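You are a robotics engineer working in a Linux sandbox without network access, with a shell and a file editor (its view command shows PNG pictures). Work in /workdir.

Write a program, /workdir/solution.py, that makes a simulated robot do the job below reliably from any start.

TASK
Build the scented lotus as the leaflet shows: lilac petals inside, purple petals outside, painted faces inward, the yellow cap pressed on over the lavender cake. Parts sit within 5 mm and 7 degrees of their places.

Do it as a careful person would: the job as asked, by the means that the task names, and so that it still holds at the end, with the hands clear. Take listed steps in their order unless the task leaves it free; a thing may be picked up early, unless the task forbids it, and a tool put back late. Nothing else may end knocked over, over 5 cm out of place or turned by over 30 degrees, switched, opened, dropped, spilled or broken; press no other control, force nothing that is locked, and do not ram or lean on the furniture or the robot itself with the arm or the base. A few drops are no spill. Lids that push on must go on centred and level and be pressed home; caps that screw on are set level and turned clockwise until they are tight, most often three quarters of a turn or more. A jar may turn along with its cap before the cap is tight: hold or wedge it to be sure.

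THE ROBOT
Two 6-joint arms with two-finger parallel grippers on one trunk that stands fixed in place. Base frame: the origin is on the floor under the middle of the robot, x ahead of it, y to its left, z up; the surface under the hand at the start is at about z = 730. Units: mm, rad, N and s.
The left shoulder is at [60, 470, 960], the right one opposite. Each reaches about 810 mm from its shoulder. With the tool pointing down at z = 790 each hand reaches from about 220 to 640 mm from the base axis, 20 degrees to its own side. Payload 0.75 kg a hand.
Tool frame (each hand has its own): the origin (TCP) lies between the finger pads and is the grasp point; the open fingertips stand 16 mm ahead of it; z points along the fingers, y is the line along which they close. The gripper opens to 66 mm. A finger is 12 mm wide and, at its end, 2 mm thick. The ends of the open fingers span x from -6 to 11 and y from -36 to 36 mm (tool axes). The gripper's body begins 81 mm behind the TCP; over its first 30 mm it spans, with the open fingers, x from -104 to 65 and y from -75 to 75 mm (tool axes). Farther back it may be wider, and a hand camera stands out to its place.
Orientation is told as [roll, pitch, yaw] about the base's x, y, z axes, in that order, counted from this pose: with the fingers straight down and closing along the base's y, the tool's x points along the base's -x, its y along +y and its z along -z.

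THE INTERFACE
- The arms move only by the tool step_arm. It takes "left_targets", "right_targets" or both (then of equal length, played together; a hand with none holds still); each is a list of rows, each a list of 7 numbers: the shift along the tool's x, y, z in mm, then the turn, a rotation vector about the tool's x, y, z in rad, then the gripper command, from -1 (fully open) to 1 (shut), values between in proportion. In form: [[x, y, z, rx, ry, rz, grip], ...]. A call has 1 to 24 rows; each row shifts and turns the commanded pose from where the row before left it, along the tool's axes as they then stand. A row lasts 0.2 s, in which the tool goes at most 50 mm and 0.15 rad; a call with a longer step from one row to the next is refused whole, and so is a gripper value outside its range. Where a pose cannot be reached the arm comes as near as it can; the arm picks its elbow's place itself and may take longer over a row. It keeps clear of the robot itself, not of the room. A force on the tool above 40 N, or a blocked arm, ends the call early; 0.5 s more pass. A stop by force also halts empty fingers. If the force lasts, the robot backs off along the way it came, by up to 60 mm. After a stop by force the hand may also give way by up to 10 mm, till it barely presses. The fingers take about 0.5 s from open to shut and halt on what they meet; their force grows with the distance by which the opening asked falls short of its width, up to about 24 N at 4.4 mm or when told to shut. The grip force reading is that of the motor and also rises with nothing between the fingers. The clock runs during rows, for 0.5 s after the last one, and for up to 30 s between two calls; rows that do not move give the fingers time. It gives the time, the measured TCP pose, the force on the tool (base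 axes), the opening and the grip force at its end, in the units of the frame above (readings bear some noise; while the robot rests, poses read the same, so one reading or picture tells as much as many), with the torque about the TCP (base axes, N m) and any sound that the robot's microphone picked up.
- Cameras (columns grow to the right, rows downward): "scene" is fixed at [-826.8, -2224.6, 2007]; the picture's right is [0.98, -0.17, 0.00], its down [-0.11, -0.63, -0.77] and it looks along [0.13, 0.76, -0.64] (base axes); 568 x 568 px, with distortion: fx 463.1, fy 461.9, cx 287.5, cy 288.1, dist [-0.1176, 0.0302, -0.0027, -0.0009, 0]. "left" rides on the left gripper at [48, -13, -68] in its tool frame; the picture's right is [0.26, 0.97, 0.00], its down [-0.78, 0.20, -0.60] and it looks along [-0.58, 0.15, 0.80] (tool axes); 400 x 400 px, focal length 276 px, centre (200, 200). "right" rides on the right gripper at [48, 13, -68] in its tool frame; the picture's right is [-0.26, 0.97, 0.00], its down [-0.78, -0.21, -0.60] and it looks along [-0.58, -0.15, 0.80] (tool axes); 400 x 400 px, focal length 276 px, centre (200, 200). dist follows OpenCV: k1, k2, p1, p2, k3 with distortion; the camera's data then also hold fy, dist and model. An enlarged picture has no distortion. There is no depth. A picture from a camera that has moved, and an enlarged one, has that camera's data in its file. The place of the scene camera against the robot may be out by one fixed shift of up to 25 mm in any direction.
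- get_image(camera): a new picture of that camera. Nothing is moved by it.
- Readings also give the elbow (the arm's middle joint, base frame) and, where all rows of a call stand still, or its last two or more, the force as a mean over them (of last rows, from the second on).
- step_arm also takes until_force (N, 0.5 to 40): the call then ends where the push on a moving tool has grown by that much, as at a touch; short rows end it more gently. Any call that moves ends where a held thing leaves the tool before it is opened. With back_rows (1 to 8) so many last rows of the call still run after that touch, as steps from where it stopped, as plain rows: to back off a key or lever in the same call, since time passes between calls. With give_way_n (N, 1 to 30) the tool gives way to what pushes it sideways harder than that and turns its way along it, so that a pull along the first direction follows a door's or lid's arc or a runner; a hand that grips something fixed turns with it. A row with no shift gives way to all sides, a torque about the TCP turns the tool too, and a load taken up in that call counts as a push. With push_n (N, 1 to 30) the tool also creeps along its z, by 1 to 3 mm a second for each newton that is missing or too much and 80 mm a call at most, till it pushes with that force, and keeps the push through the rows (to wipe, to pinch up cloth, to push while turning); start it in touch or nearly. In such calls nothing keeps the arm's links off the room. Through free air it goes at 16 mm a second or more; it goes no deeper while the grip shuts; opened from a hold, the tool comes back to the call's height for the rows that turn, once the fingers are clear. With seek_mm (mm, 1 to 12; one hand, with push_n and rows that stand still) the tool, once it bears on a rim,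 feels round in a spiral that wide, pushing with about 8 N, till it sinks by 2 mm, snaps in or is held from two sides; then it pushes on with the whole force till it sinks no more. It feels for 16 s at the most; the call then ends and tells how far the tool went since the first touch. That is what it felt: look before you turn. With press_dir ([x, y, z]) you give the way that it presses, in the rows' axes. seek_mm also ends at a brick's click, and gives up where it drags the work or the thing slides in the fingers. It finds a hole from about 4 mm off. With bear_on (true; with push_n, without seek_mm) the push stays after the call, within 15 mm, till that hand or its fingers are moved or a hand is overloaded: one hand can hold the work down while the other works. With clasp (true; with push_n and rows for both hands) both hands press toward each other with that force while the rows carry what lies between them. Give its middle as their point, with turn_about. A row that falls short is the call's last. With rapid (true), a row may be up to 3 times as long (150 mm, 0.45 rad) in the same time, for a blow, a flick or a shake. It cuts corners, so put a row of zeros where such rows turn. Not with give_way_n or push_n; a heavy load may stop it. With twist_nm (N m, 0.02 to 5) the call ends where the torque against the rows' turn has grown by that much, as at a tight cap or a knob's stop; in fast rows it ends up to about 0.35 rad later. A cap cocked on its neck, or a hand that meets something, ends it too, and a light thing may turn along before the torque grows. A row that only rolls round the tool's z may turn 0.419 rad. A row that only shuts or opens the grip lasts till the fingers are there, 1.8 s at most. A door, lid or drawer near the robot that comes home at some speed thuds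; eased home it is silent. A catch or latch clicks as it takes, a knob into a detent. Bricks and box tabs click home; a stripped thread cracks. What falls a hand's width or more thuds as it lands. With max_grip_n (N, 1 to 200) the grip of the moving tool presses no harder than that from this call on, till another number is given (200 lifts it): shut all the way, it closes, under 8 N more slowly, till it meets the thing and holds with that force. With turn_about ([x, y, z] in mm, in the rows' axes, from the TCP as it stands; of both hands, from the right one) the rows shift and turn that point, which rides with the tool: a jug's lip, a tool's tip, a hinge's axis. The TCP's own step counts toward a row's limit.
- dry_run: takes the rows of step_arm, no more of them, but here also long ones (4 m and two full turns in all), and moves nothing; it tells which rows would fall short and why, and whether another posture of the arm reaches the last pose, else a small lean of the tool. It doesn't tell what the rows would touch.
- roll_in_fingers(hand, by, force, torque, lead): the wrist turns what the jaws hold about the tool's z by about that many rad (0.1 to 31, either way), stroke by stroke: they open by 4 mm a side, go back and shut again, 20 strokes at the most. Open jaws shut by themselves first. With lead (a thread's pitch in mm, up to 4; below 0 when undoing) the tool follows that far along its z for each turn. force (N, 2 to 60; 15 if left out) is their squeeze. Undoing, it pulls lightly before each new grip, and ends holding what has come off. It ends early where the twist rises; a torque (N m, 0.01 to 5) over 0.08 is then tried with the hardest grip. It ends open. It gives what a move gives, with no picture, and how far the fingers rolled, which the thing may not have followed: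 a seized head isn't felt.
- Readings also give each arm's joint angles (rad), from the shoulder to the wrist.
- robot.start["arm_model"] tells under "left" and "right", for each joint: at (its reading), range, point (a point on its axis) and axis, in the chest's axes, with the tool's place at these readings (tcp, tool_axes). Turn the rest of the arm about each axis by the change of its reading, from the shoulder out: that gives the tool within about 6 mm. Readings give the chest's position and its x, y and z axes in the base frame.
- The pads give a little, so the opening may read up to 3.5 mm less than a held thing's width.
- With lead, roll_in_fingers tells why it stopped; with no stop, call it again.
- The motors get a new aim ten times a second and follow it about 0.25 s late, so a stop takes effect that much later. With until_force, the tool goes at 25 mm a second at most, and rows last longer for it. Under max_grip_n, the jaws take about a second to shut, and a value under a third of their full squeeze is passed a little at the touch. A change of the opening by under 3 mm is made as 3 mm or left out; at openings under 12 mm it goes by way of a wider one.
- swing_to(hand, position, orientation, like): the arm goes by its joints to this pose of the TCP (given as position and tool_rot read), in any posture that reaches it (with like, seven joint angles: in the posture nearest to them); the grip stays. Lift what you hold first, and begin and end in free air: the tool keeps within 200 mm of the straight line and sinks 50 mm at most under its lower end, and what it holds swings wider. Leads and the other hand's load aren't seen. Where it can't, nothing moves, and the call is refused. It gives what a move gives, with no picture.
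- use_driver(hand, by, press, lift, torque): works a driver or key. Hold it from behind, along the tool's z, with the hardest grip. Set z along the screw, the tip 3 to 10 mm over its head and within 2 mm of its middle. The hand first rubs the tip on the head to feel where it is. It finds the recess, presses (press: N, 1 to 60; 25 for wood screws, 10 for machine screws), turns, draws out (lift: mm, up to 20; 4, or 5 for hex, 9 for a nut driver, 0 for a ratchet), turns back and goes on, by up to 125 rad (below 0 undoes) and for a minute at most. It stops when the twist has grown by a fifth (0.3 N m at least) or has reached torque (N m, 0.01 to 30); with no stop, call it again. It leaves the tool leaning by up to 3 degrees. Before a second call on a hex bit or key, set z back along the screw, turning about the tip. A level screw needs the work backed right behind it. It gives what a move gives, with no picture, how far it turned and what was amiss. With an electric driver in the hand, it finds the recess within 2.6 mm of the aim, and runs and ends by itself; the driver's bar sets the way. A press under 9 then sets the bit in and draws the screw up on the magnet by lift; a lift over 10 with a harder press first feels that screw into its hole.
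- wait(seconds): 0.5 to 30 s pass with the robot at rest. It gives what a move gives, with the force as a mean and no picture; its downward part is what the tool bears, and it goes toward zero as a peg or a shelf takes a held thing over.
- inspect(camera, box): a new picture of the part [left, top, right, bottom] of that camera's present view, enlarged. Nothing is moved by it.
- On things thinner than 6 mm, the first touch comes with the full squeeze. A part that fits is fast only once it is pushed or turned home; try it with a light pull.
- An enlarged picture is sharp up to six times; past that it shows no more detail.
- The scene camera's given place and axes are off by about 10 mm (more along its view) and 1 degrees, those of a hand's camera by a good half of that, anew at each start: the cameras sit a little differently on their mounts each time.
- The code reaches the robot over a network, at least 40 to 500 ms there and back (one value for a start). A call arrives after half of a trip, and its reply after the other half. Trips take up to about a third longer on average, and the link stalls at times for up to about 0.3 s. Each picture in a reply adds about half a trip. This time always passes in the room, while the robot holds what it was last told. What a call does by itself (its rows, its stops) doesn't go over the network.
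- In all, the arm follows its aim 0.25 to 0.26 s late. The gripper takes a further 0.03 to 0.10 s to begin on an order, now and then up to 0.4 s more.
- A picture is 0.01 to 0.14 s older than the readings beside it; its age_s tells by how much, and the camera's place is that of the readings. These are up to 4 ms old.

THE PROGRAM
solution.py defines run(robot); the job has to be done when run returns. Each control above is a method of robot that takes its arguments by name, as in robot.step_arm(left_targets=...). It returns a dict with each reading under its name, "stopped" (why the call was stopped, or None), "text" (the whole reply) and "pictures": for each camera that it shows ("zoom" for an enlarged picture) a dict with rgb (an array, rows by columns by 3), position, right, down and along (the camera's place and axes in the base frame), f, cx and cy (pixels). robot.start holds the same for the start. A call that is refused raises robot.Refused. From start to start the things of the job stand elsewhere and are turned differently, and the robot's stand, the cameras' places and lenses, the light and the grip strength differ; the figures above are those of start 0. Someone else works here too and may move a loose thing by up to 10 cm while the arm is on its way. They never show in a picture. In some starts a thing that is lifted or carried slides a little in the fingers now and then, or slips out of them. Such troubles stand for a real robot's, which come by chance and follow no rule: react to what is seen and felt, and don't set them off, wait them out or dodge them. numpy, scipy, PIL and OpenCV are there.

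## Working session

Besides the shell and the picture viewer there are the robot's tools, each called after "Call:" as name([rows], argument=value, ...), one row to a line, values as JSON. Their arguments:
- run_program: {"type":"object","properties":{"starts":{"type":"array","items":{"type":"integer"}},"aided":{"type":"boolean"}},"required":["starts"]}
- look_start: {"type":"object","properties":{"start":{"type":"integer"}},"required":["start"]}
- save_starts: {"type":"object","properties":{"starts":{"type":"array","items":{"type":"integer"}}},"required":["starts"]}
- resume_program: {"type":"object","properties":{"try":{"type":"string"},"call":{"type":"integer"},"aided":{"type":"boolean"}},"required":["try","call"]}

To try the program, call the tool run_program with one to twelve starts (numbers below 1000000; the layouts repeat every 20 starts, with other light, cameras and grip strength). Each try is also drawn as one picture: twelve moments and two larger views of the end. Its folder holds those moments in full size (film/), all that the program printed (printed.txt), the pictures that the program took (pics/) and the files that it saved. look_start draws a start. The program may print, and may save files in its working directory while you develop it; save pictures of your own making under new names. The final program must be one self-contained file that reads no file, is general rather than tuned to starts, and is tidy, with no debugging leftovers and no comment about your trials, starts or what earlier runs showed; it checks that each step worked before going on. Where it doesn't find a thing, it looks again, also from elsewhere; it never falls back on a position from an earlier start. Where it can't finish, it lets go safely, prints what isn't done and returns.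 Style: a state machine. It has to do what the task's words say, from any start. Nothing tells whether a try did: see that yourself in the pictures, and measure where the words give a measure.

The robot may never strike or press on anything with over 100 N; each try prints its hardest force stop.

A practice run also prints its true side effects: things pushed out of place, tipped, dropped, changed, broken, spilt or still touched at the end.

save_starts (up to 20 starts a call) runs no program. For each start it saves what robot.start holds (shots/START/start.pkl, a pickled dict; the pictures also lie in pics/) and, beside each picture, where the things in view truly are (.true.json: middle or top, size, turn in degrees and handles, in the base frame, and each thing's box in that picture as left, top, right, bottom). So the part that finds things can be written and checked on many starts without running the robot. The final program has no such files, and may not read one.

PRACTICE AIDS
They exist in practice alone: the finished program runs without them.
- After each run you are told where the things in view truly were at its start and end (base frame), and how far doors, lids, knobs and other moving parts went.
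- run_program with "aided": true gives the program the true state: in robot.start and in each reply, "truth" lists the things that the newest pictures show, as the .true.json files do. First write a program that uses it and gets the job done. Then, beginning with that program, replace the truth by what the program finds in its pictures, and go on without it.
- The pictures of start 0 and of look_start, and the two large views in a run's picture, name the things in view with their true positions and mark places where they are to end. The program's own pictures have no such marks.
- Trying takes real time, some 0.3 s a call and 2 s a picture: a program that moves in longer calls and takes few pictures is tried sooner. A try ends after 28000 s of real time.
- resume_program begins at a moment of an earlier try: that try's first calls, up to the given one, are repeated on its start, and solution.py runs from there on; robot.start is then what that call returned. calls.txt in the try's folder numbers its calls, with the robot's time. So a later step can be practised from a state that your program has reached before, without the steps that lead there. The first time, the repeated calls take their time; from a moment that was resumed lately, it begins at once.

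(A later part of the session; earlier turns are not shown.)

```bash
cd /workdir && grep -vE "held|lower|base|choose" runs/042_start199/trace.txt | head -70 | cut -c1-170
```

```text
0 == look_near scent cup t=138
9 found scent cup (0.66 [519.6 170.6 780. ]) (0.49 [648.9 110.7 759.7]) (0.49 [642.1  51.1 778.7]) (0.42 [642.6 184.5 754.3])
9 parts (sce [520. 171. 767.] 0) (lav [282. 154. 741.] 0) (yel [ 560. -192.  741.] 0) (lil [367. 292. 744.] -1) (lil [549. 402. 745.] 3) (lil [428. 330. 745.] 2) (lil [30
9 == examine scent cup t=155
17 posture (0.61 0.58 465 [ 0.5 -0.1 -0.8]) (0.59 0.58 468 [ 0.4  0.4 -0.8]) (0.59 0.59 520 [ 0.7  0.4 -0.6]) (0.59 0.59 520 [ 0.8  0.  -0.6]) (0.58 0.58 479 [ 0.   0.5 -
17 examined [521.3 174.4 759.6] [ 0.5 -0.1 -0.8] [518.1 172.8 759.3]
17 == plan scent cup t=171
17 == make_room scent cup t=171
17 SETBACK no arm can get at the scent cup
17 == recover scent cup t=171
18 == look_near scent cup t=196
26 found scent cup (0.44 [521.  172.8 781. ]) (0.42 [645.3 189.2 753.4]) (0.41 [643.8 109.9 773.8]) (0.36 [643.7  60.9 781. ])
26 parts (lav [282. 154. 741.] 0) (yel [ 560. -192.  741.] 0) (lil [367. 292. 744.] -1) (lil [549. 402. 745.] 3) (lil [428. 330. 745.] 2) (lil [307. 255. 743.] 1) (lil [4
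26 == survey scent cup t=213
55 found scent cup (0.59 [526.7 174.9 755.7]) (0.46 [649.6 -64.1 755.7]) (0.42 [647.3 187.  755.7]) (0.35 [646.9 -35.7 755.7])
55 parts (sce [527. 175. 743.] 0) (lav [282. 154. 741.] 0) (yel [ 560. -192.  741.] 0) (lil [367. 292. 744.] -1) (lil [549. 402. 745.] 3) (lil [428. 330. 745.] 2) (lil [3
55 == examine scent cup t=268
64 posture (0.65 0.39 486 [-0.  0. -1.]) (0.58 0.39 471 [ 0.4  0.5 -0.8]) (0.58 0.39 467 [ 0.   0.6 -0.8]) (0.58 0.40 468 [ 0.6 -0.2 -0.8]) (0.56 0.41 519 [ 0.7  0.4 -0.6
64 examined [522.3 172.9 751.4] [-0.  0. -1.] [517.1 174.7 757. ]
64 == plan scent cup t=285
64 == make_room scent cup t=285
64 SETBACK no arm can get at the scent cup
64 == recover scent cup t=285
65 == look_near scent cup t=305
73 found scent cup (0.29 [521.1 172.1 770.4]) (0.38 [646.7 191.5 755.9]) (0.38 [647.1 110.6 766.3]) (0.35 [644.4  60.8 781.4])
73 parts (lav [282. 154. 741.] 0) (yel [ 560. -192.  741.] 0) (lil [367. 292. 744.] -1) (lil [549. 402. 745.] 3) (lil [428. 330. 745.] 2) (lil [307. 255. 743.] 1) (lil [4
73 == survey scent cup t=322
92 found scent cup (0.34 [522.6 171.  755.7]) (0.37 [641.   28.1 755.7]) (0.37 [642.7 143.8 755.7]) (0.35 [643.7 -46.  755.7])
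92 parts (sce [641.  28. 743.] 0) (lav [282. 154. 741.] 0) (yel [ 560. -192.  741.] 0) (lil [367. 292. 744.] -1) (lil [549. 402. 745.] 3) (lil [428. 330. 745.] 2) (lil [3
92 == examine scent cup t=356
102 posture (0.73 0.22 330 [ 0.   1.  -0.2]) (0.73 0.24 521 [-0.2  1.  -0.1]) (0.70 0.22 357 [ 0.1 -1.   0.1]) (0.69 0.25 435 [ 0.   0.9 -0.5]) (0.68 0.24 372 [ 0.2 -1.  
102 examined [683.2  45.8 767.5] [ 0.   1.  -0.2] [689.6  44.2 770.9]
102 == plan scent cup t=375
102 == make_room scent cup t=375
102 SETBACK no arm can get at the scent cup
102 == recover scent cup t=375
104 == look_near scent cup t=381
108 found scent cup (0.12 [520.1 172.1 756.3]) (0.43 [642.9 187.5 753.8]) (0.14 [531.4 163.4 779.1]) (0.36 [651.2  53.6 782.7])
108 parts (lav [282. 154. 741.] 0) (yel [ 560. -192.  741.] 0) (lil [367. 292. 744.] -1) (lil [549. 402. 745.] 3) (lil [428. 330. 745.] 2) (lil [307. 255. 743.] 1) (lil [
108 == survey scent cup t=389
135 found scent cup (0.28 [526.5 175.  755.7]) (0.50 [650.  -37.9 755.7]) (0.45 [643.2 190.1 755.7]) (0.40 [649.5 -74.9 755.7])
135 parts (sce [650. -38. 743.] 0) (lav [282. 154. 741.] 0) (yel [ 560. -192.  741.] 0) (lil [367. 292. 744.] -1) (lil [549. 402. 745.] 3) (lil [428. 330. 745.] 2) (lil [
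135 == examine scent cup t=432
139 posture (0.51 0.22 179 [-0.4  0.9  0.1]) (0.50 0.27 262 [-0.1  1.  -0.3]) (0.50 0.28 261 [-0.1  1.  -0.2]) (0.49 0.21 170 [-0.3  0.9  0.2]) (0.48 0.28 260 [-0.3  0.9 
139 examined [672.2  -1.6 752.9] [-0.4  0.9  0. ] [678.5   4.1 755.7]
139 == plan scent cup t=439
139 == make_room scent cup t=439
139 SETBACK no arm can get at the scent cup
139 == recover scent cup t=439
141 == look_near scent cup t=444
144 found scent cup (0.03 [529.5 190.  755.9]) (0.26 [532.2 172.2 780.7]) (0.39 [647.5 186.7 774.1]) (0.37 [652.2 -18.6 782.7])
144 parts (lav [282. 154. 741.] 0) (yel [ 560. -192.  741.] 0) (lil [367. 292. 744.] -1) (lil [549. 402. 745.] 3) (lil [428. 330. 745.] 2) (lil [307. 255. 743.] 1) (lil [
144 == give_up scent cup t=449
144 == stop scent cup t=449
```

```bash
cd /workdir && ./build.sh && wc -l src/* solution.py && cat build.sh && ls tmp | head -100
```

```text
2455 solution.py
   154 src/a_geo.py
   169 src/b_vis.py
   219 src/c_parts.py
    90 src/d_rig.py
   346 src/e_arm.py
   171 src/f_cell.py
    99 src/g_find.py
   275 src/h_plan.py
   200 src/i_sense.py
   664 src/j_job.py
    68 src/x_dbg.py
  2455 solution.py
  4910 total
#!/bin/bash
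# usage: build.sh [python lines appended]
cd /workdir; cat src/[a-x]_*.py > solution.py; for l in "$@"; do echo "$l" >> solution.py; done; python3 -c "import ast;ast.parse(open('solution.py').read())"; wc -l solution.py
V.pkl
ba.py
cal.py
cupviews.pkl
d1.py
d2.py
drop.py
e1.py
exp1.py
exp2.py
exp3.py
extra.py
fing.py
fing2.py
fing3.py
fit.pkl
fit.py
fit2.pkl
fit2.py
fr.py
h1.py
h2.py
h3.py
h4.py
h5.py
h6.py
h7.py
l1.py
lib.py
m.png
m2.png
mont.py
ms.py
ms2.py
o1.py
o1.txt
o2.txt
o_left.png
o_right.png
p4.py
p5.py
p6.py
paint.py
pet.py
plan1.py
plan2.py
plan3.py
r1.py
r2.py
replay.py
res.py
s1.py
s2.py
s3.py
s4.py
s5.py
s6.py
solution_026.py
solution_036.py
src_019
stop3.py
sub.py
sum.py
t.py
t2.py
t3.py
t4.py
t5.py
tr.py
v.py
v0.png
v1.png
v1.py
v10.png
v159.png
v166.png
v2.png
v2.py
v3.png
v3.py
v4.png
v4.py
v5.png
v6.png
v7.png
v8.png
v9.png
```

```bash
cd /workdir && cat src/j_job.py
```

```text
# ----------------------------------------------------------- state machine

PETAL_HEIGHT = 165.0
MOST_LEAN = {LILAC: rad(2.6), PURPLE: rad(1.5)}
STATIONS = [  # target against the base (x, y to the arm's side), and azimuth, elevation and distance of the camera
    [(-70, 270, 185, 70, 420), (-150, 220, 165, 62, 340), (-40, 300, 145, 55, 420), (10, 280, 225, 52, 400)],
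    [(-150, 80, 140, 75, 380), (-130, 260, 205, 60, 330), (-100, 470, 190, 75, 400), (80, 450, 160, 55, 400),
     (0, 300, 170, 45, 350), (90, 180, 130, 60, 400)],
]


class Job:
    """Each state is a method that does one thing, checks it and returns the next state."""

    def __init__(self, robot):
        self.cell = Cell(robot)
        self.visits = Counter()
        self.arm = self.part = self.grasp = self.goal = self.held = self.origin = None
        self.home, self.turned, self.turn_left, self.axle = None, 0.0, 0.0, 55.0
        self.sequences = {}
        self.shots, self.decoys, self.askew = [], [], []
        self.last_seen = self.trouble = None
        self.watched = self.reviewed = False
        self.aside = np.zeros(2)

    def run(self):
        state = self.calibrate
        while state:
            if self.count(state, 1) > 16:
                state = self.stop if self.trouble else self.give_up
            log("STATE", state.__name__)
            try:
                state = state()
            except Setback as setback:
                print("Setback:", str(setback)[:110], log("SETBACK", setback))
                state = self.recover

    def count(self, state, more=0):
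        """How often a state has been entered with this many parts built in."""
        key = state.__name__, len(self.cell.built()), self.trouble
        self.visits[key] += more
        return self.visits[key]

    @property
    def handling(self):
        return HANDLING[self.part.model]

    @property
    def is_round(self):
        return self.part.model in SEATS

    def rest(self, arm):
        if np.abs(arm.resting - arm.q).max() > 0.05:
            self.arm, acting = arm, self.arm
            arm.go(arm.resting)
            self.arm = acting

    def engage(self, arm, opening=WIDE_OPEN):
        """Makes an empty arm the acting one, with the other out of its way."""
        self.rest(arm.other)
        self.arm = arm
        arm.anchor()
        if abs(arm.opening - opening) > 3:
            arm.set_opening(opening)
        return arm

    def free_arms(self, point):
        arms = [arm for arm in self.cell.arms.values() if arm.load is None]
        return sorted(arms, key=lambda arm: np.linalg.norm(SHOULDER[arm.hand] - point))

    # ----- what comes next

    def choose(self):
        cell = self.cell
        if cell.base is None:
            return self.calibrate
        if cell.base_lost:
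            return self.find_base
        if self.held is not None:
            return self.carry
        if self.trouble:
            return self.stop
        model = next((part.model for part in cell.parts if not part.fitted), None)
        if model is None:
            return self.review if not self.reviewed else self.straighten if self.askew and self.count(self.review) < 4 else self.stop
        for self.part in cell.loose(model):
            if self.part.seat is not None and any(np.allclose(self.part.seat, seat) for seat in proper_seats(model)):
                return self.check
        if self.last_seen is not None:
            return self.look_near
        if cell.missing() and self.count(self.survey) < (2 if cell.loose(model) else 4):
            return self.survey
        if not cell.loose(model):
            return self.give_up
        cell.unseen, self.reviewed = 0.0, False
        self.part = min(cell.loose(model), key=lambda part: (part.holder is not None, np.linalg.norm(cell.pose(part)[:2, 3])))
        if self.is_round:
            self.goal = Goal(SEATS[model], cell.base)
            return self.examine
        seat, turn_wanted = next(step for step in self.sequence(model) if not cell.is_taken(step[0], cell.built()))
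        self.goal, self.turn_left = Goal(seat, cell.base), turn_wanted - self.base_turn()
        return self.turn_base if abs(self.turn_left) > rad(12) and self.part.holder is not None else self.plan

    def sequence(self, model):
        """The seats for one kind of petal, each with the turn of the base that brings it to hand."""
        if model not in self.sequences:
            middle = np.mean([self.cell.pose(part)[:3, 3] for part in self.cell.loose(model)], 0)
            towards = heading(min(SHOULDER.values(), key=lambda s: np.linalg.norm(s - middle)) - self.home[:3, 3])
            handy = min(range(model is PURPLE, 10, 2), key=lambda k: abs(wrap(heading(self.home[:, 0]) + rad(36) * k - towards)))
            self.sequences[model] = [(PETAL_SEATS[(handy + 2 * step) % 10], -rad(72) * step) for step in range(5)][::1 if model is LILAC else -1]
        return self.sequences[model]

    def base_turn(self):
        """How far the base stands turned from its first pose, whole turns included."""
        self.turned += wrap(heading(self.cell.base[:, 0]) - heading(self.home[:, 0]) - self.turned)
        return self.turned

    def plan(self):
        cell, part = self.cell, self.part
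        if self.is_round:
            plan = plan_across(cell, part, part.place, [self.goal])
        elif part.holder is None and part.seat is None:
            plan = plan_across(cell, part, part.place, parking_goals(cell, part))
        else:
            plan = plan_by_faces(cell, part, [self.goal]) or plan_by_faces(cell, part, parking_goals(cell, part) * (part.seat is None))
        if not plan:
            return self.make_room
        self.grasp, self.goal = plan
        log("grasp", self.grasp.arm.hand, self.grasp.grip[:3, 2], self.grasp.cost, self.grasp.opening, self.goal.target[:3, 3])
        return self.approach

    def make_room(self):
        """Parks in an outer socket the petal that stands nearest to a part that no arm can get at."""
        cell, spot = self.cell, apply(self.cell.pose(self.part), self.part.model.middle)
        near = [(np.linalg.norm((part.place[:3, 3] - spot)[:2]), part) for part in cell.parts if part.holder is not None and part is not self.part]
        distance, petal = min(near, key=lambda entry: entry[0], default=(np.inf, None))
        plan = distance < 140 and plan_by_faces(cell, petal, parking_goals(cell, petal)[::2])
        if not plan:
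            if self.is_round:
                self.doubt(self.part, spot)
            raise Setback(f"no arm can get at the {self.part.model.name}")
        self.part, (self.grasp, self.goal) = petal, plan
        return self.approach

    # ----- getting to know the scene

    def shoot(self, arm):
        self.shots.append((arm, arm.q, arm.opening, self.cell.robot.get_image(camera=arm.hand)["pictures"][arm.hand]))
        return self.views()[-1]

    def views(self):
        return [arm.view(picture, q, opening) for arm, q, opening, picture in self.shots]

    def calibrate(self):
        cell = self.cell
        for arm in cell.arms.values():
            self.arm = arm
            arm.anchor()
            arm.draw_in()
            if self.count(self.calibrate) > 1:
                arm.face(np.array([450, -SIDE[arm.hand] * 60 * self.count(self.calibrate), TABLE]), [(np.pi, rad(70), d) for d in (420, 360)])
            self.shoot(arm)
            calibrate_mount(arm, self.shots[-1][3])
        centre, score = spot_base(self.views(), cell.rig.level)
        if score < 0.2:
            raise Setback("the base is not in view")
        self.shots = []
        cell.lay_out(centre)
        for arm in cell.arms.values():
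            self.arm, towards, sightings = arm, heading(SHOULDER[arm.hand] - centre), 0
            for aside, elevation, distance in ((0, 68, 300), (45, 55, 340), (-40, 60, 320), (20, 50, 300), (-20, 75, 340)):
                sides = [(towards + rad(aside * f), rad(elevation - e), distance + 4 * e) for f in (1, 0.7, 0.4) for e in (0, 8, 14)]
                if sightings < 3 and arm.face(centre + 25 * Z, sides) is not None:
                    self.shoot(arm)
                    if arm.hand not in cell.rig.mounts:
                        calibrate_mount(arm, self.shots[-1][3])
                    if calibrate_on_base(arm, self.views()[-1]):
                        centre, sightings = cell.rig.base()[:3, 3], sightings + 1
            self.rest(arm)
            if sightings < 2:
                raise Setback(f"the {arm.hand} camera does not make out the base")
        cell.base = self.home = cell.rig.base()
        for arm in cell.arms.values():
            arm.tone = board_tone([view for view, shot in zip(self.views(), self.shots) if shot[0] is arm], cell.base)
        cell.lay_out(cell.base[:3, 3])
        return self.survey

    def survey(self):
        """Looks over both halves of the board, from other sides each time."""
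        cell, tries = self.cell, self.count(self.survey) - 1
        cell.unseen = PETAL_HEIGHT if len(cell.holders) < 10 else 0.0
        for arm in cell.arms.values():
            side = -SIDE[self.engage(arm).hand]
            for x, y, azimuth, elevation, distance in STATIONS[tries % 2]:
                sides = [(side * rad(azimuth + 20 * (tries // 2)), rad(elevation - e), distance - d) for e in (0, 6, 12) for d in (0, 40, 80)]
                if arm.face(self.home[:3, 3] + [x, side * y, 35], sides) is not None:
                    self.shoot(arm)
        self.take_stock(floor_grid(self.home[:3, 3] - 70 * X, (260, 620)), (15,), 0.3)
        return self.choose

    def look_near(self):
        """Looks for a part round the place where it was last."""
        cell, spot, self.last_seen = self.cell, self.last_seen * [1, 1, 0] + self.cell.rig.level * Z, None
        arm, ways = self.engage(self.free_arms(spot)[0]), []
        sides = arm.vantages(spot[None] + 20 * Z, cell.screen(), (72, 60, 50), (380, 320))
        for _ in range(3):
            way = arm.face(spot + 20 * Z, apart(sides, ways, 28))
            if way is not None:
                ways.append(way)
                self.shoot(arm)
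        grid = floor_grid(spot, (200, 200))
        self.take_stock(grid[grid[:, 0, 0] < self.home[0, 3] + 190], (8, 22, 42), 0.45)
        return self.choose

    def take_stock(self, grid, heights, least):
        """Gives a place to each missing part that the pictures taken show."""
        cell, views = self.cell, self.views()
        for part in cell.missing() if views and grid.size else ():
            if part.model in SEATS:
                found = [(score - 0.25 * sum(np.linalg.norm(point - decoy) < 30 for decoy in self.decoys), point)
                         for score, point in round_candidates(views, part.model, grid, heights)]
                score, point = max(found, key=lambda f: f[0], default=(0, None))
                log("found", part.model.name, *found)
                if score > least:
                    part.place = shift(*point - part.model.middle)
        if views and grid.size and any(part.model not in SEATS for part in cell.missing()):
            for model, pose in find_petals(cell, views, grid):
                cell.add_petal(model, pose)
        log("parts", *[(p.model.name[:3], p.place[:3, 3].round(), round(heading(p.place[:, 0]) * 57)) for p in cell.parts if p.place is not None])
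        if all(part.model in SEATS for part in cell.missing()) or cell.built():
            self.shots = []

    def lose(self, part, where):
        part.place = part.holder = part.seat = None
        self.last_seen, self.shots = where, []

    def doubt(self, part, where):
        """Gives a part up for lost and makes the next search wary of the place where it seemed to be."""
        self.decoys.append(where)
        self.lose(part, where)

    def find_base(self):
        """Looks for the base afresh; of the five ways in which it fits, the petals built in tell the right one."""
        cell = self.cell
        arms = self.free_arms(cell.base[:3, 3])
        tries, acting = self.count(self.find_base) - 1, self.arm
        arm = self.engage(arms[tries % len(arms)])
        middle = cell.base[:3, 3] + 30 * Z
        sides = arm.vantages(middle[None], lambda points, eye: np.zeros(1), (72, 60, 50), (400, 340))
        if arm.face(middle, sides[tries // 2 % 5:]) is not None:
            view = arm.look()
            fit = search_base(view, cell.rig.level)
            if fit is not None:
                cell.base = level_pose(max((same_way(fit.pose, cell.base) @ turn(Z, rad(72) * k) for k in range(5)),
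                                           key=lambda pose: petal_agreement(cell, view, pose)), cell.rig.level)
                sight_base(cell, [view], loose=8)
        if self.held is not None:
            self.rest(arm)
            self.arm = acting
        return self.choose

    def examine(self):
        """Looks closely at a round part from two sides to learn how it stands or lies."""
        cell, part, model = self.cell, self.part, self.part.model
        middle, ways, wide, close = apply(cell.pose(part), model.middle), [], [], []
        arm, ball = self.engage(self.free_arms(middle)[0]), 1.3 * model.radius * np.vstack([np.eye(3), -np.eye(3)[:2]])
        for _ in range(2):
            sides = arm.vantages(middle + ball, cell.screen([part]), (62, 48, 76, 36), (200, 260, 330, 400))
            way = arm.face(middle, apart(sides, ways, 35))
            if way is None:
                break
            ways.append(way)
            wide.append(arm.look())
            heights = (middle[2] - cell.rig.level,) if len(wide) == 1 else range(3, 64, 6)
            found = round_candidates(wide, model, floor_grid(middle * [1, 1, 0] + cell.rig.level * Z, (45, 45)), heights)
            if not found:
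                break
            middle = found[0][1]
            close.append(arm.zoom(middle + 1.5 * ball))
        fit = close and sight_posture(cell, close, part, middle)
        if not fit or fit.match < 0.45:
            self.doubt(part, middle)
            raise Setback(f"the {model.name} is not where it was")
        part.place, part.seat = squared(model, fit.pose), None
        if model is CAKE and part.place[2, 2] < 0:
            part.place = part.place @ about(model.middle, np.pi * Y)
        log("examined", apply(part.place, model.middle), part.place[:3, 2], middle)
        if is_home(model, inverse(self.goal.target) @ part.place) and self.count(self.examine) % 2 == 0:
            part.place, part.seat = None, self.goal.seat
            return self.check
        return self.plan

    # ----- turning the base

    def turn_base(self):
        cell = self.cell
        handles = [k for k in range(1, 10, 2) if not cell.is_taken(PETAL_SEATS[k], cell.riders())]
        strokes = base_strokes(cell, handles, self.home[:3, 3], self.turn_left, self.axle)
        if not strokes:
            return self.plan
        stroke, arm = strokes[0], self.engage(strokes[0].arm, SOCKET_OPENING)
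< truncated lines 304-378 >
...e(above, 8, PAD)
        arm.slide(tool, 10, PAD)
        arm.settle(tool, PAD, (2, 2, 2) if grasp.by_faces else (1.5, 1.5, 1.0))
        arm.shut(self.handling.squeeze)
        log("grip", arm.opening, self.cell.reading[arm.hand + "_grasp_force"])
        if not self.holding(slack=5):
            raise Setback(f"the {part.model.name} is not between the fingers")
        pose = self.cell.pose(part)
        self.held = inverse(grasp.grip) if grasp.by_faces else inverse(arm.pose) @ pose @ grasp.take
        self.held[1, 3] = 0
        way_out = pose[:3, 2] if grasp.by_faces and part.holder is None else Z
        self.origin = pose, arm.pose, (part.place, part.holder, part.seat)
        arm.load, part.place, part.holder, part.seat = apply(self.held, part.model.points), None, None, None
        arm.slide(shift(*32 * way_out) @ arm.pose, 5, apply(self.held, 10 * Z))
        return self.carry

    def holding(self, slack=np.inf):
        """Whether something is between the fingers; a part that has slid may be held where it is narrower."""
        return max(self.grasp.width - slack, 1.2) < self.grasp.arm.opening < self.grasp.width + 4

    # ----- putting it in

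    def tool_over(self, height):
        """The tool pose at which the held part stands so high over its goal."""
        goal, aside = self.goal, self.aside * np.clip((height - self.handling.travel + 8) / 5, 0, 1)
        target = lifted(goal.target, height) if goal.base is None else goal.target @ shift(*aside, height)
        if self.is_round:
            planned = target @ self.grasp.put @ self.grasp.grip @ self.held
            target = frame(rotation(swing(planned[:3, 2], target[:3, 2])) @ planned[:3, :3], target[:3, 3])
        return target @ inverse(self.held)

    def hover(self):
        return self.tool_over(self.handling.travel + 16)

    def offset(self):
        """The held part's pose against its goal."""
        return inverse(self.goal.target) @ self.arm.pose @ self.held

    def carry(self):
        self.arm = arm = self.grasp.arm
        self.rest(arm.other)
        self.watched, self.aside = False, np.zeros(2)
        if self.goal.base is not None:
            self.goal.base = self.cell.base
        q = arm.joints_for(self.hover())
        path = None if q is None else arm.route(q)
        if path is None:
            return self.put_away
        arm.play(path)
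        return self.post_lookout if self.grasp.by_faces else self.align

    def post_lookout(self):
        """The own camera sees a petal that is held by its faces edge-on, so the other hand's camera comes to see its face."""
        arm, pose = self.arm, self.arm.pose @ self.held
        blade = apply(pose, self.part.model.points[self.part.model.points[:, 2] < self.handling.hold])
        sides = arm.other.vantages(blade, self.cell.screen(extra=[arm.body]), (45, 33, 57), (300, 360, 250), pose[:3, 0])
        self.arm = arm.other
        self.arm.anchor()
        self.watched = self.arm.face(blade.mean(0), sides[:45]) is not None
        log("lookout", self.watched, unit(self.arm.camera[:3, 3] - blade.mean(0)), unit(self.arm.camera[:3, 3] - blade.mean(0)) @ pose[:3, 0])
        self.arm = arm
        return self.align

    def measure(self):
        """Sights the held part and, in the same pictures, the base."""
        cell, arm, model, goal = self.cell, self.arm, self.part.model, self.goal
        pose, bodies = arm.pose @ self.held, []
        views = own = [arm.look(), arm.zoom(apply(pose, np.array(list(product((-20, 20), (-20, 20), (-12, 28))))))]
        if goal.base is not None:
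            goal.base = sight_base(cell, own, [(model, pose)])
            bodies = [(BASE, goal.base)]
        if self.watched:
            views = [arm.other.zoom(np.vstack([apply(pose, model.points), base_outline(goal.base)]))]
            fit = fit_base(cell, views, [(model, pose), arm.body])
            if fit.match > 0.5:
                views[0].pose = goal.base @ inverse(fit.pose) @ views[0].pose
            bodies.append(arm.body)
        held = sight_held(arm, views, model, self.held, cell.screen(extra=bodies), own * self.watched) if self.holding() else None
        if held is None:
            raise Setback(f"the {model.name} does not show in the hand")
        self.held, arm.load = held, apply(held, model.points)

    def aim_aside(self):
        """A petal's foot that meets the rim is shed the way the arm yields, so it is aimed to that side's opposite."""
        axes = self.goal.target[:3, :3]
        yielding = axes.T @ self.arm.compliance(self.held[:3, 3]) @ axes[:, 2]
        return -np.clip(2 * yielding[:2] / yielding[2], -1, 1) * (1.2, 0.9) * (1, 1.7, 0.4, 1.3)[self.count(self.back_off) % 4]

    def align(self):
        self.measure()
        self.aside = self.aside if self.is_round else self.aim_aside()
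        move = gap(self.arm.pose @ self.held, self.hover() @ self.held)
        log("offset", self.offset()[:3, 3], move[3:] * 57)
        if self.arm.joints_for(self.tool_over(0)) is None:
            return self.put_away
        if np.linalg.norm(move[:3]) > 8 or np.linalg.norm(move[3:]) > rad(4):
            self.arm.slide(self.hover(), 5)
            return self.align
        return self.set_down if self.goal.base is None else self.enter

    def lower(self, *heights, force=0.0):
        """Takes the held part through these heights over its goal; tells the height that it has reached."""
        arm, target = self.arm, self.goal.target
        stops = [arm.pose, *(self.tool_over(height) for height in heights)]
        lines = [arm.line(a, b, 5.5) for a, b in zip(stops, stops[1:])]
        if None in lines:
            raise Setback(f"the {arm.hand} arm cannot reach the place of the {self.part.model.name}")
        arm.follow(sum(lines, []), force=-force * target[:3, 2], point=self.held[:3, 3])
        log("lower", heights[-1], force, self.offset()[:3, 3], target[:3, :3].T @ self.cell.reading[arm.hand + "_wrist_force"], arm.opening, self.cell.reading.get("heard"))
        return self.offset()[2, 3]

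    def enter(self):
        travel = self.handling.travel
        self.lower(travel + 10, travel + 4.5)
        self.arm.settle(self.tool_over(travel + 4.5), self.held[:3, 3], (1.2, 1.2, 3), 2)
        log("mouth", self.offset()[:3, 3])
        return self.back_off if self.lower(travel - 2.5, max(travel - 8, 0)) > 0.77 * travel else self.press

    def back_off(self):
        self.arm.slide(shift(*6 * self.goal.target[:3, 2]) @ self.arm.pose, 6)
        self.arm.slide(self.hover(), 6)
        return self.align if self.count(self.back_off) % 4 else self.put_away

    def press(self):
        model, handling = self.part.model, self.handling
        for force in range(0, handling.push + 1, 4):
            height = self.lower(-2 if handling.push else -0.5, force=force)
            if model is CAP and "snap" in self.cell.reading.get("heard", ""):
                break
            if height > handling.travel * 0.6 and force or np.hypot(*self.offset()[:2, 3]) > 7:
                return self.back_off
        if model not in (CAKE, CAP):
            self.measure()
            log("pressed", self.offset()[:3, 3], self.offset()[:3, 2] * 57)
            if not is_home(model, self.offset(), 1 if model is CUP else 1.4):
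                return self.back_off
        return self.release

    def set_down(self):
        self.lower(6, -1.5)
        return self.release

    def put_away(self):
        """Gets rid of a part that cannot be fitted as it is held, so that it can be taken anew."""
        cell, arm, part, (place, tool, _) = self.cell, self.grasp.arm, self.part, self.origin
        self.arm = arm
        if not self.is_round:
            room = arm.room(alone=True)
            costs = [(posture_cost(room, [arm.joints_for(goal.target @ shift(0, 0, z) @ inverse(self.held)) for z in (25, 40)]) +
                      3 * np.allclose(goal.seat, self.goal.seat), goal) for goal in parking_goals(cell, part)]
            cost, self.goal = min(costs, key=lambda entry: entry[0], default=(np.inf, self.goal))
            if cost == np.inf:
                raise Setback(f"no socket can take the {part.model.name}")
            return self.carry
        tool = lifted(tool, apply(place, part.model.points)[:, 2].min() - apply(tool, arm.load)[:, 2].min())
        arm.go(arm.joints_for(lifted(tool, 30)))
        arm.slide(tool, 4)
        self.goal = Goal(tool @ self.held)
        return self.release

    def release(self):
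        arm, part, goal = self.arm, self.part, self.goal
        arm.relax()
        arm.set_opening(min(arm.opening + self.handling.let_go, self.grasp.opening))
        arm.load = self.held = None
        part.place, part.seat = (goal.seat, None) if goal.base is None else (None, goal.seat)
        way_out = 90 * goal.target[:3, 2] if self.grasp.by_faces else 40 * Z if self.is_round else -50 * arm.pose[:3, 2]
        arm.slide(shift(*way_out) @ arm.pose, 10, PAD)
        return self.choose

    # ----- checking

    def check(self):
        """Looks at a part in its seat, if in doubt from a second side; one that is not home is taken anew."""
        cell, part, model = self.cell, self.part, self.part.model
        pose, panorama, ways = cell.pose(part), Panorama(cell), []
        points = apply(pose, model.points[model.points[:, 2] > self.handling.travel])
        distances, normal = ((220, 280), None) if self.is_round else ((280, 340), pose[:3, 0])
        for arm in [self.arm] * 2 + [self.arm.other] * 2:
            sides = apart(arm.vantages(points, cell.screen([part]), (50, 40, 62), distances, normal), ways, 35)
            way = self.engage(arm).face(points.mean(0), sides) if len(ways) < 2 else None
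            if way is not None:
                ways.append(way)
                panorama.add(arm, np.vstack([points, pose[:3, 3]]))
                fit, error = sight_seated(cell, panorama.views, part, panorama.base)
                part.fitted = fit.match > 0.5 and is_home(model, error)
            if part.fitted:
                return self.choose
        if not ways:
            raise Setback(f"no camera can get a view of the {model.name}")
        if fit.match > 0.5:
            part.seat = part.seat @ error
        else:
            self.lose(part, pose[:3, 3])
        raise Setback(f"the {model.name} does not sit home")

    def review(self):
        """Looks at the whole flower from both sides; what does not plainly sit home is checked closely."""
        cell, doubtful, panorama = self.cell, self.cell.parts[2:], Panorama(self.cell)
        outline = np.vstack([apply(cell.pose(part), part.model.points) for part in cell.parts])
        for skip, arm in product((1, 2), cell.arms.values()):
            sides = arm.vantages(outline, cell.screen(cell.parts), (58, 48), (400, 350))
            if (doubtful or len(panorama.views) < 4) and self.engage(arm).face(outline.mean(0), sides[skip:]) is not None:
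                panorama.add(arm, outline)
                for part in list(doubtful):
                    fit, error = sight_seated(cell, panorama.views[:2], part, panorama.base)
                    if fit.match > 0.55 and fit.count > 60 and is_home(part.model, error):
                        doubtful.remove(part)
        if not panorama.views:
            raise Setback("no camera can get a view of the flower")
        leans = [(part, sight_lean(cell, panorama.views[1::2], part, panorama.base)) for part in cell.parts if part.model not in SEATS]
        self.askew = [(part, lean) for part, lean in leans if abs(lean) > MOST_LEAN[part.model]]
        for part in doubtful:
            part.fitted = False
        self.reviewed = True
        return self.choose

    def straighten(self):
        """Takes a petal that leans to one side by its tip and sets it straight."""
        self.part, lean = self.askew.pop()
        self.reviewed = bool(self.askew)
        self.grasp = grasp = plan_by_tip(self.cell, self.part)
        if grasp is None:
            raise Setback(f"no arm can get at the leaning {self.part.model.name}")
        arm, seat = self.engage(grasp.arm, grasp.opening), self.cell.pose(self.part)
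        tool = seat @ about(10 * Z, lean * X) @ grasp.grip
        log("tip", arm.hand, lean * 57, grasp.cost, tool[:3, 2])
        arm.go(arm.joints_for(tool @ shift(0, 0, -60)))
        arm.slide(tool, 10)
        arm.settle(tool, PAD, (2.5, 1.5, 2.5))
        arm.shut(self.handling.squeeze)
        if not self.holding():
            raise Setback(f"the {self.part.model.name} is not between the fingers")
        straight = seat @ shift(0, 0, -0.5) @ about(10 * Z, -lean * X) @ inverse(seat) @ arm.pose
        arm.slide(straight, 3)
        arm.settle(straight, PAD, (1, 3, 1), 2)
        log("straight", gap(straight, arm.pose) * [1, 1, 1, 57, 57, 57], arm.opening)
        arm.set_opening(grasp.opening)
        arm.slide(arm.pose @ shift(0, 0, -60), 10, PAD)
        return self.choose

    # ----- setbacks and the end

    def recover(self):
        """Backs the acting arm out, after sorting out whether it still holds its part."""
        arm, part = self.arm, self.part
        if self.held is not None and not self.holding():
            at = (self.grasp.arm.pose @ self.held)[:3, 3]
            self.grasp.arm.load = self.held = None
            if self.goal.base is not None and np.linalg.norm(at - self.goal.target[:3, 3]) < self.handling.travel:
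                part.seat = self.goal.seat
            elif np.linalg.norm(at - self.origin[0][:3, 3]) < 18:
                part.place, part.holder, part.seat = self.origin[2]
            else:
                self.lose(part, at)
        if arm is not None:
            arm.anchor()
            way_out = -70 * arm.pose[:3, 2]
            if arm.load is not None:
                way_out = 30 * ((arm.pose @ self.held)[:3, 2] if self.grasp.by_faces else Z)
            elif arm.opening < WIDE_OPEN - 3:
                arm.set_opening(min(arm.opening + 12, WIDE_OPEN))
            if arm.room()(arm.q) < 50:
                arm.follow(arm.line(arm.pose, shift(*way_out) @ arm.pose, 8, PAD) or [arm.q])
        return self.choose

    def give_up(self):
        """Puts down what is in the hand before the job is broken off."""
        self.trouble = "broken off"
        return self.stop if self.held is None else self.put_away

    def stop(self):
        cell = self.cell
        undone = [f"a {part.model.name} is not built in" for part in cell.parts if not part.fitted]
        undone += [f"a {part.model.name} leans to one side" for part, _ in self.askew]
        for arm in cell.arms.values():
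            try:
                if arm.load is not None:
                    arm.lay_down()
                self.rest(arm)
            except Setback as setback:
                print(f"The {arm.hand} arm is not clear: {setback}")
        print("Not done: " + "; ".join(undone) if undone else "The lotus is built.")


def run(robot):
    Job(robot).run()
```

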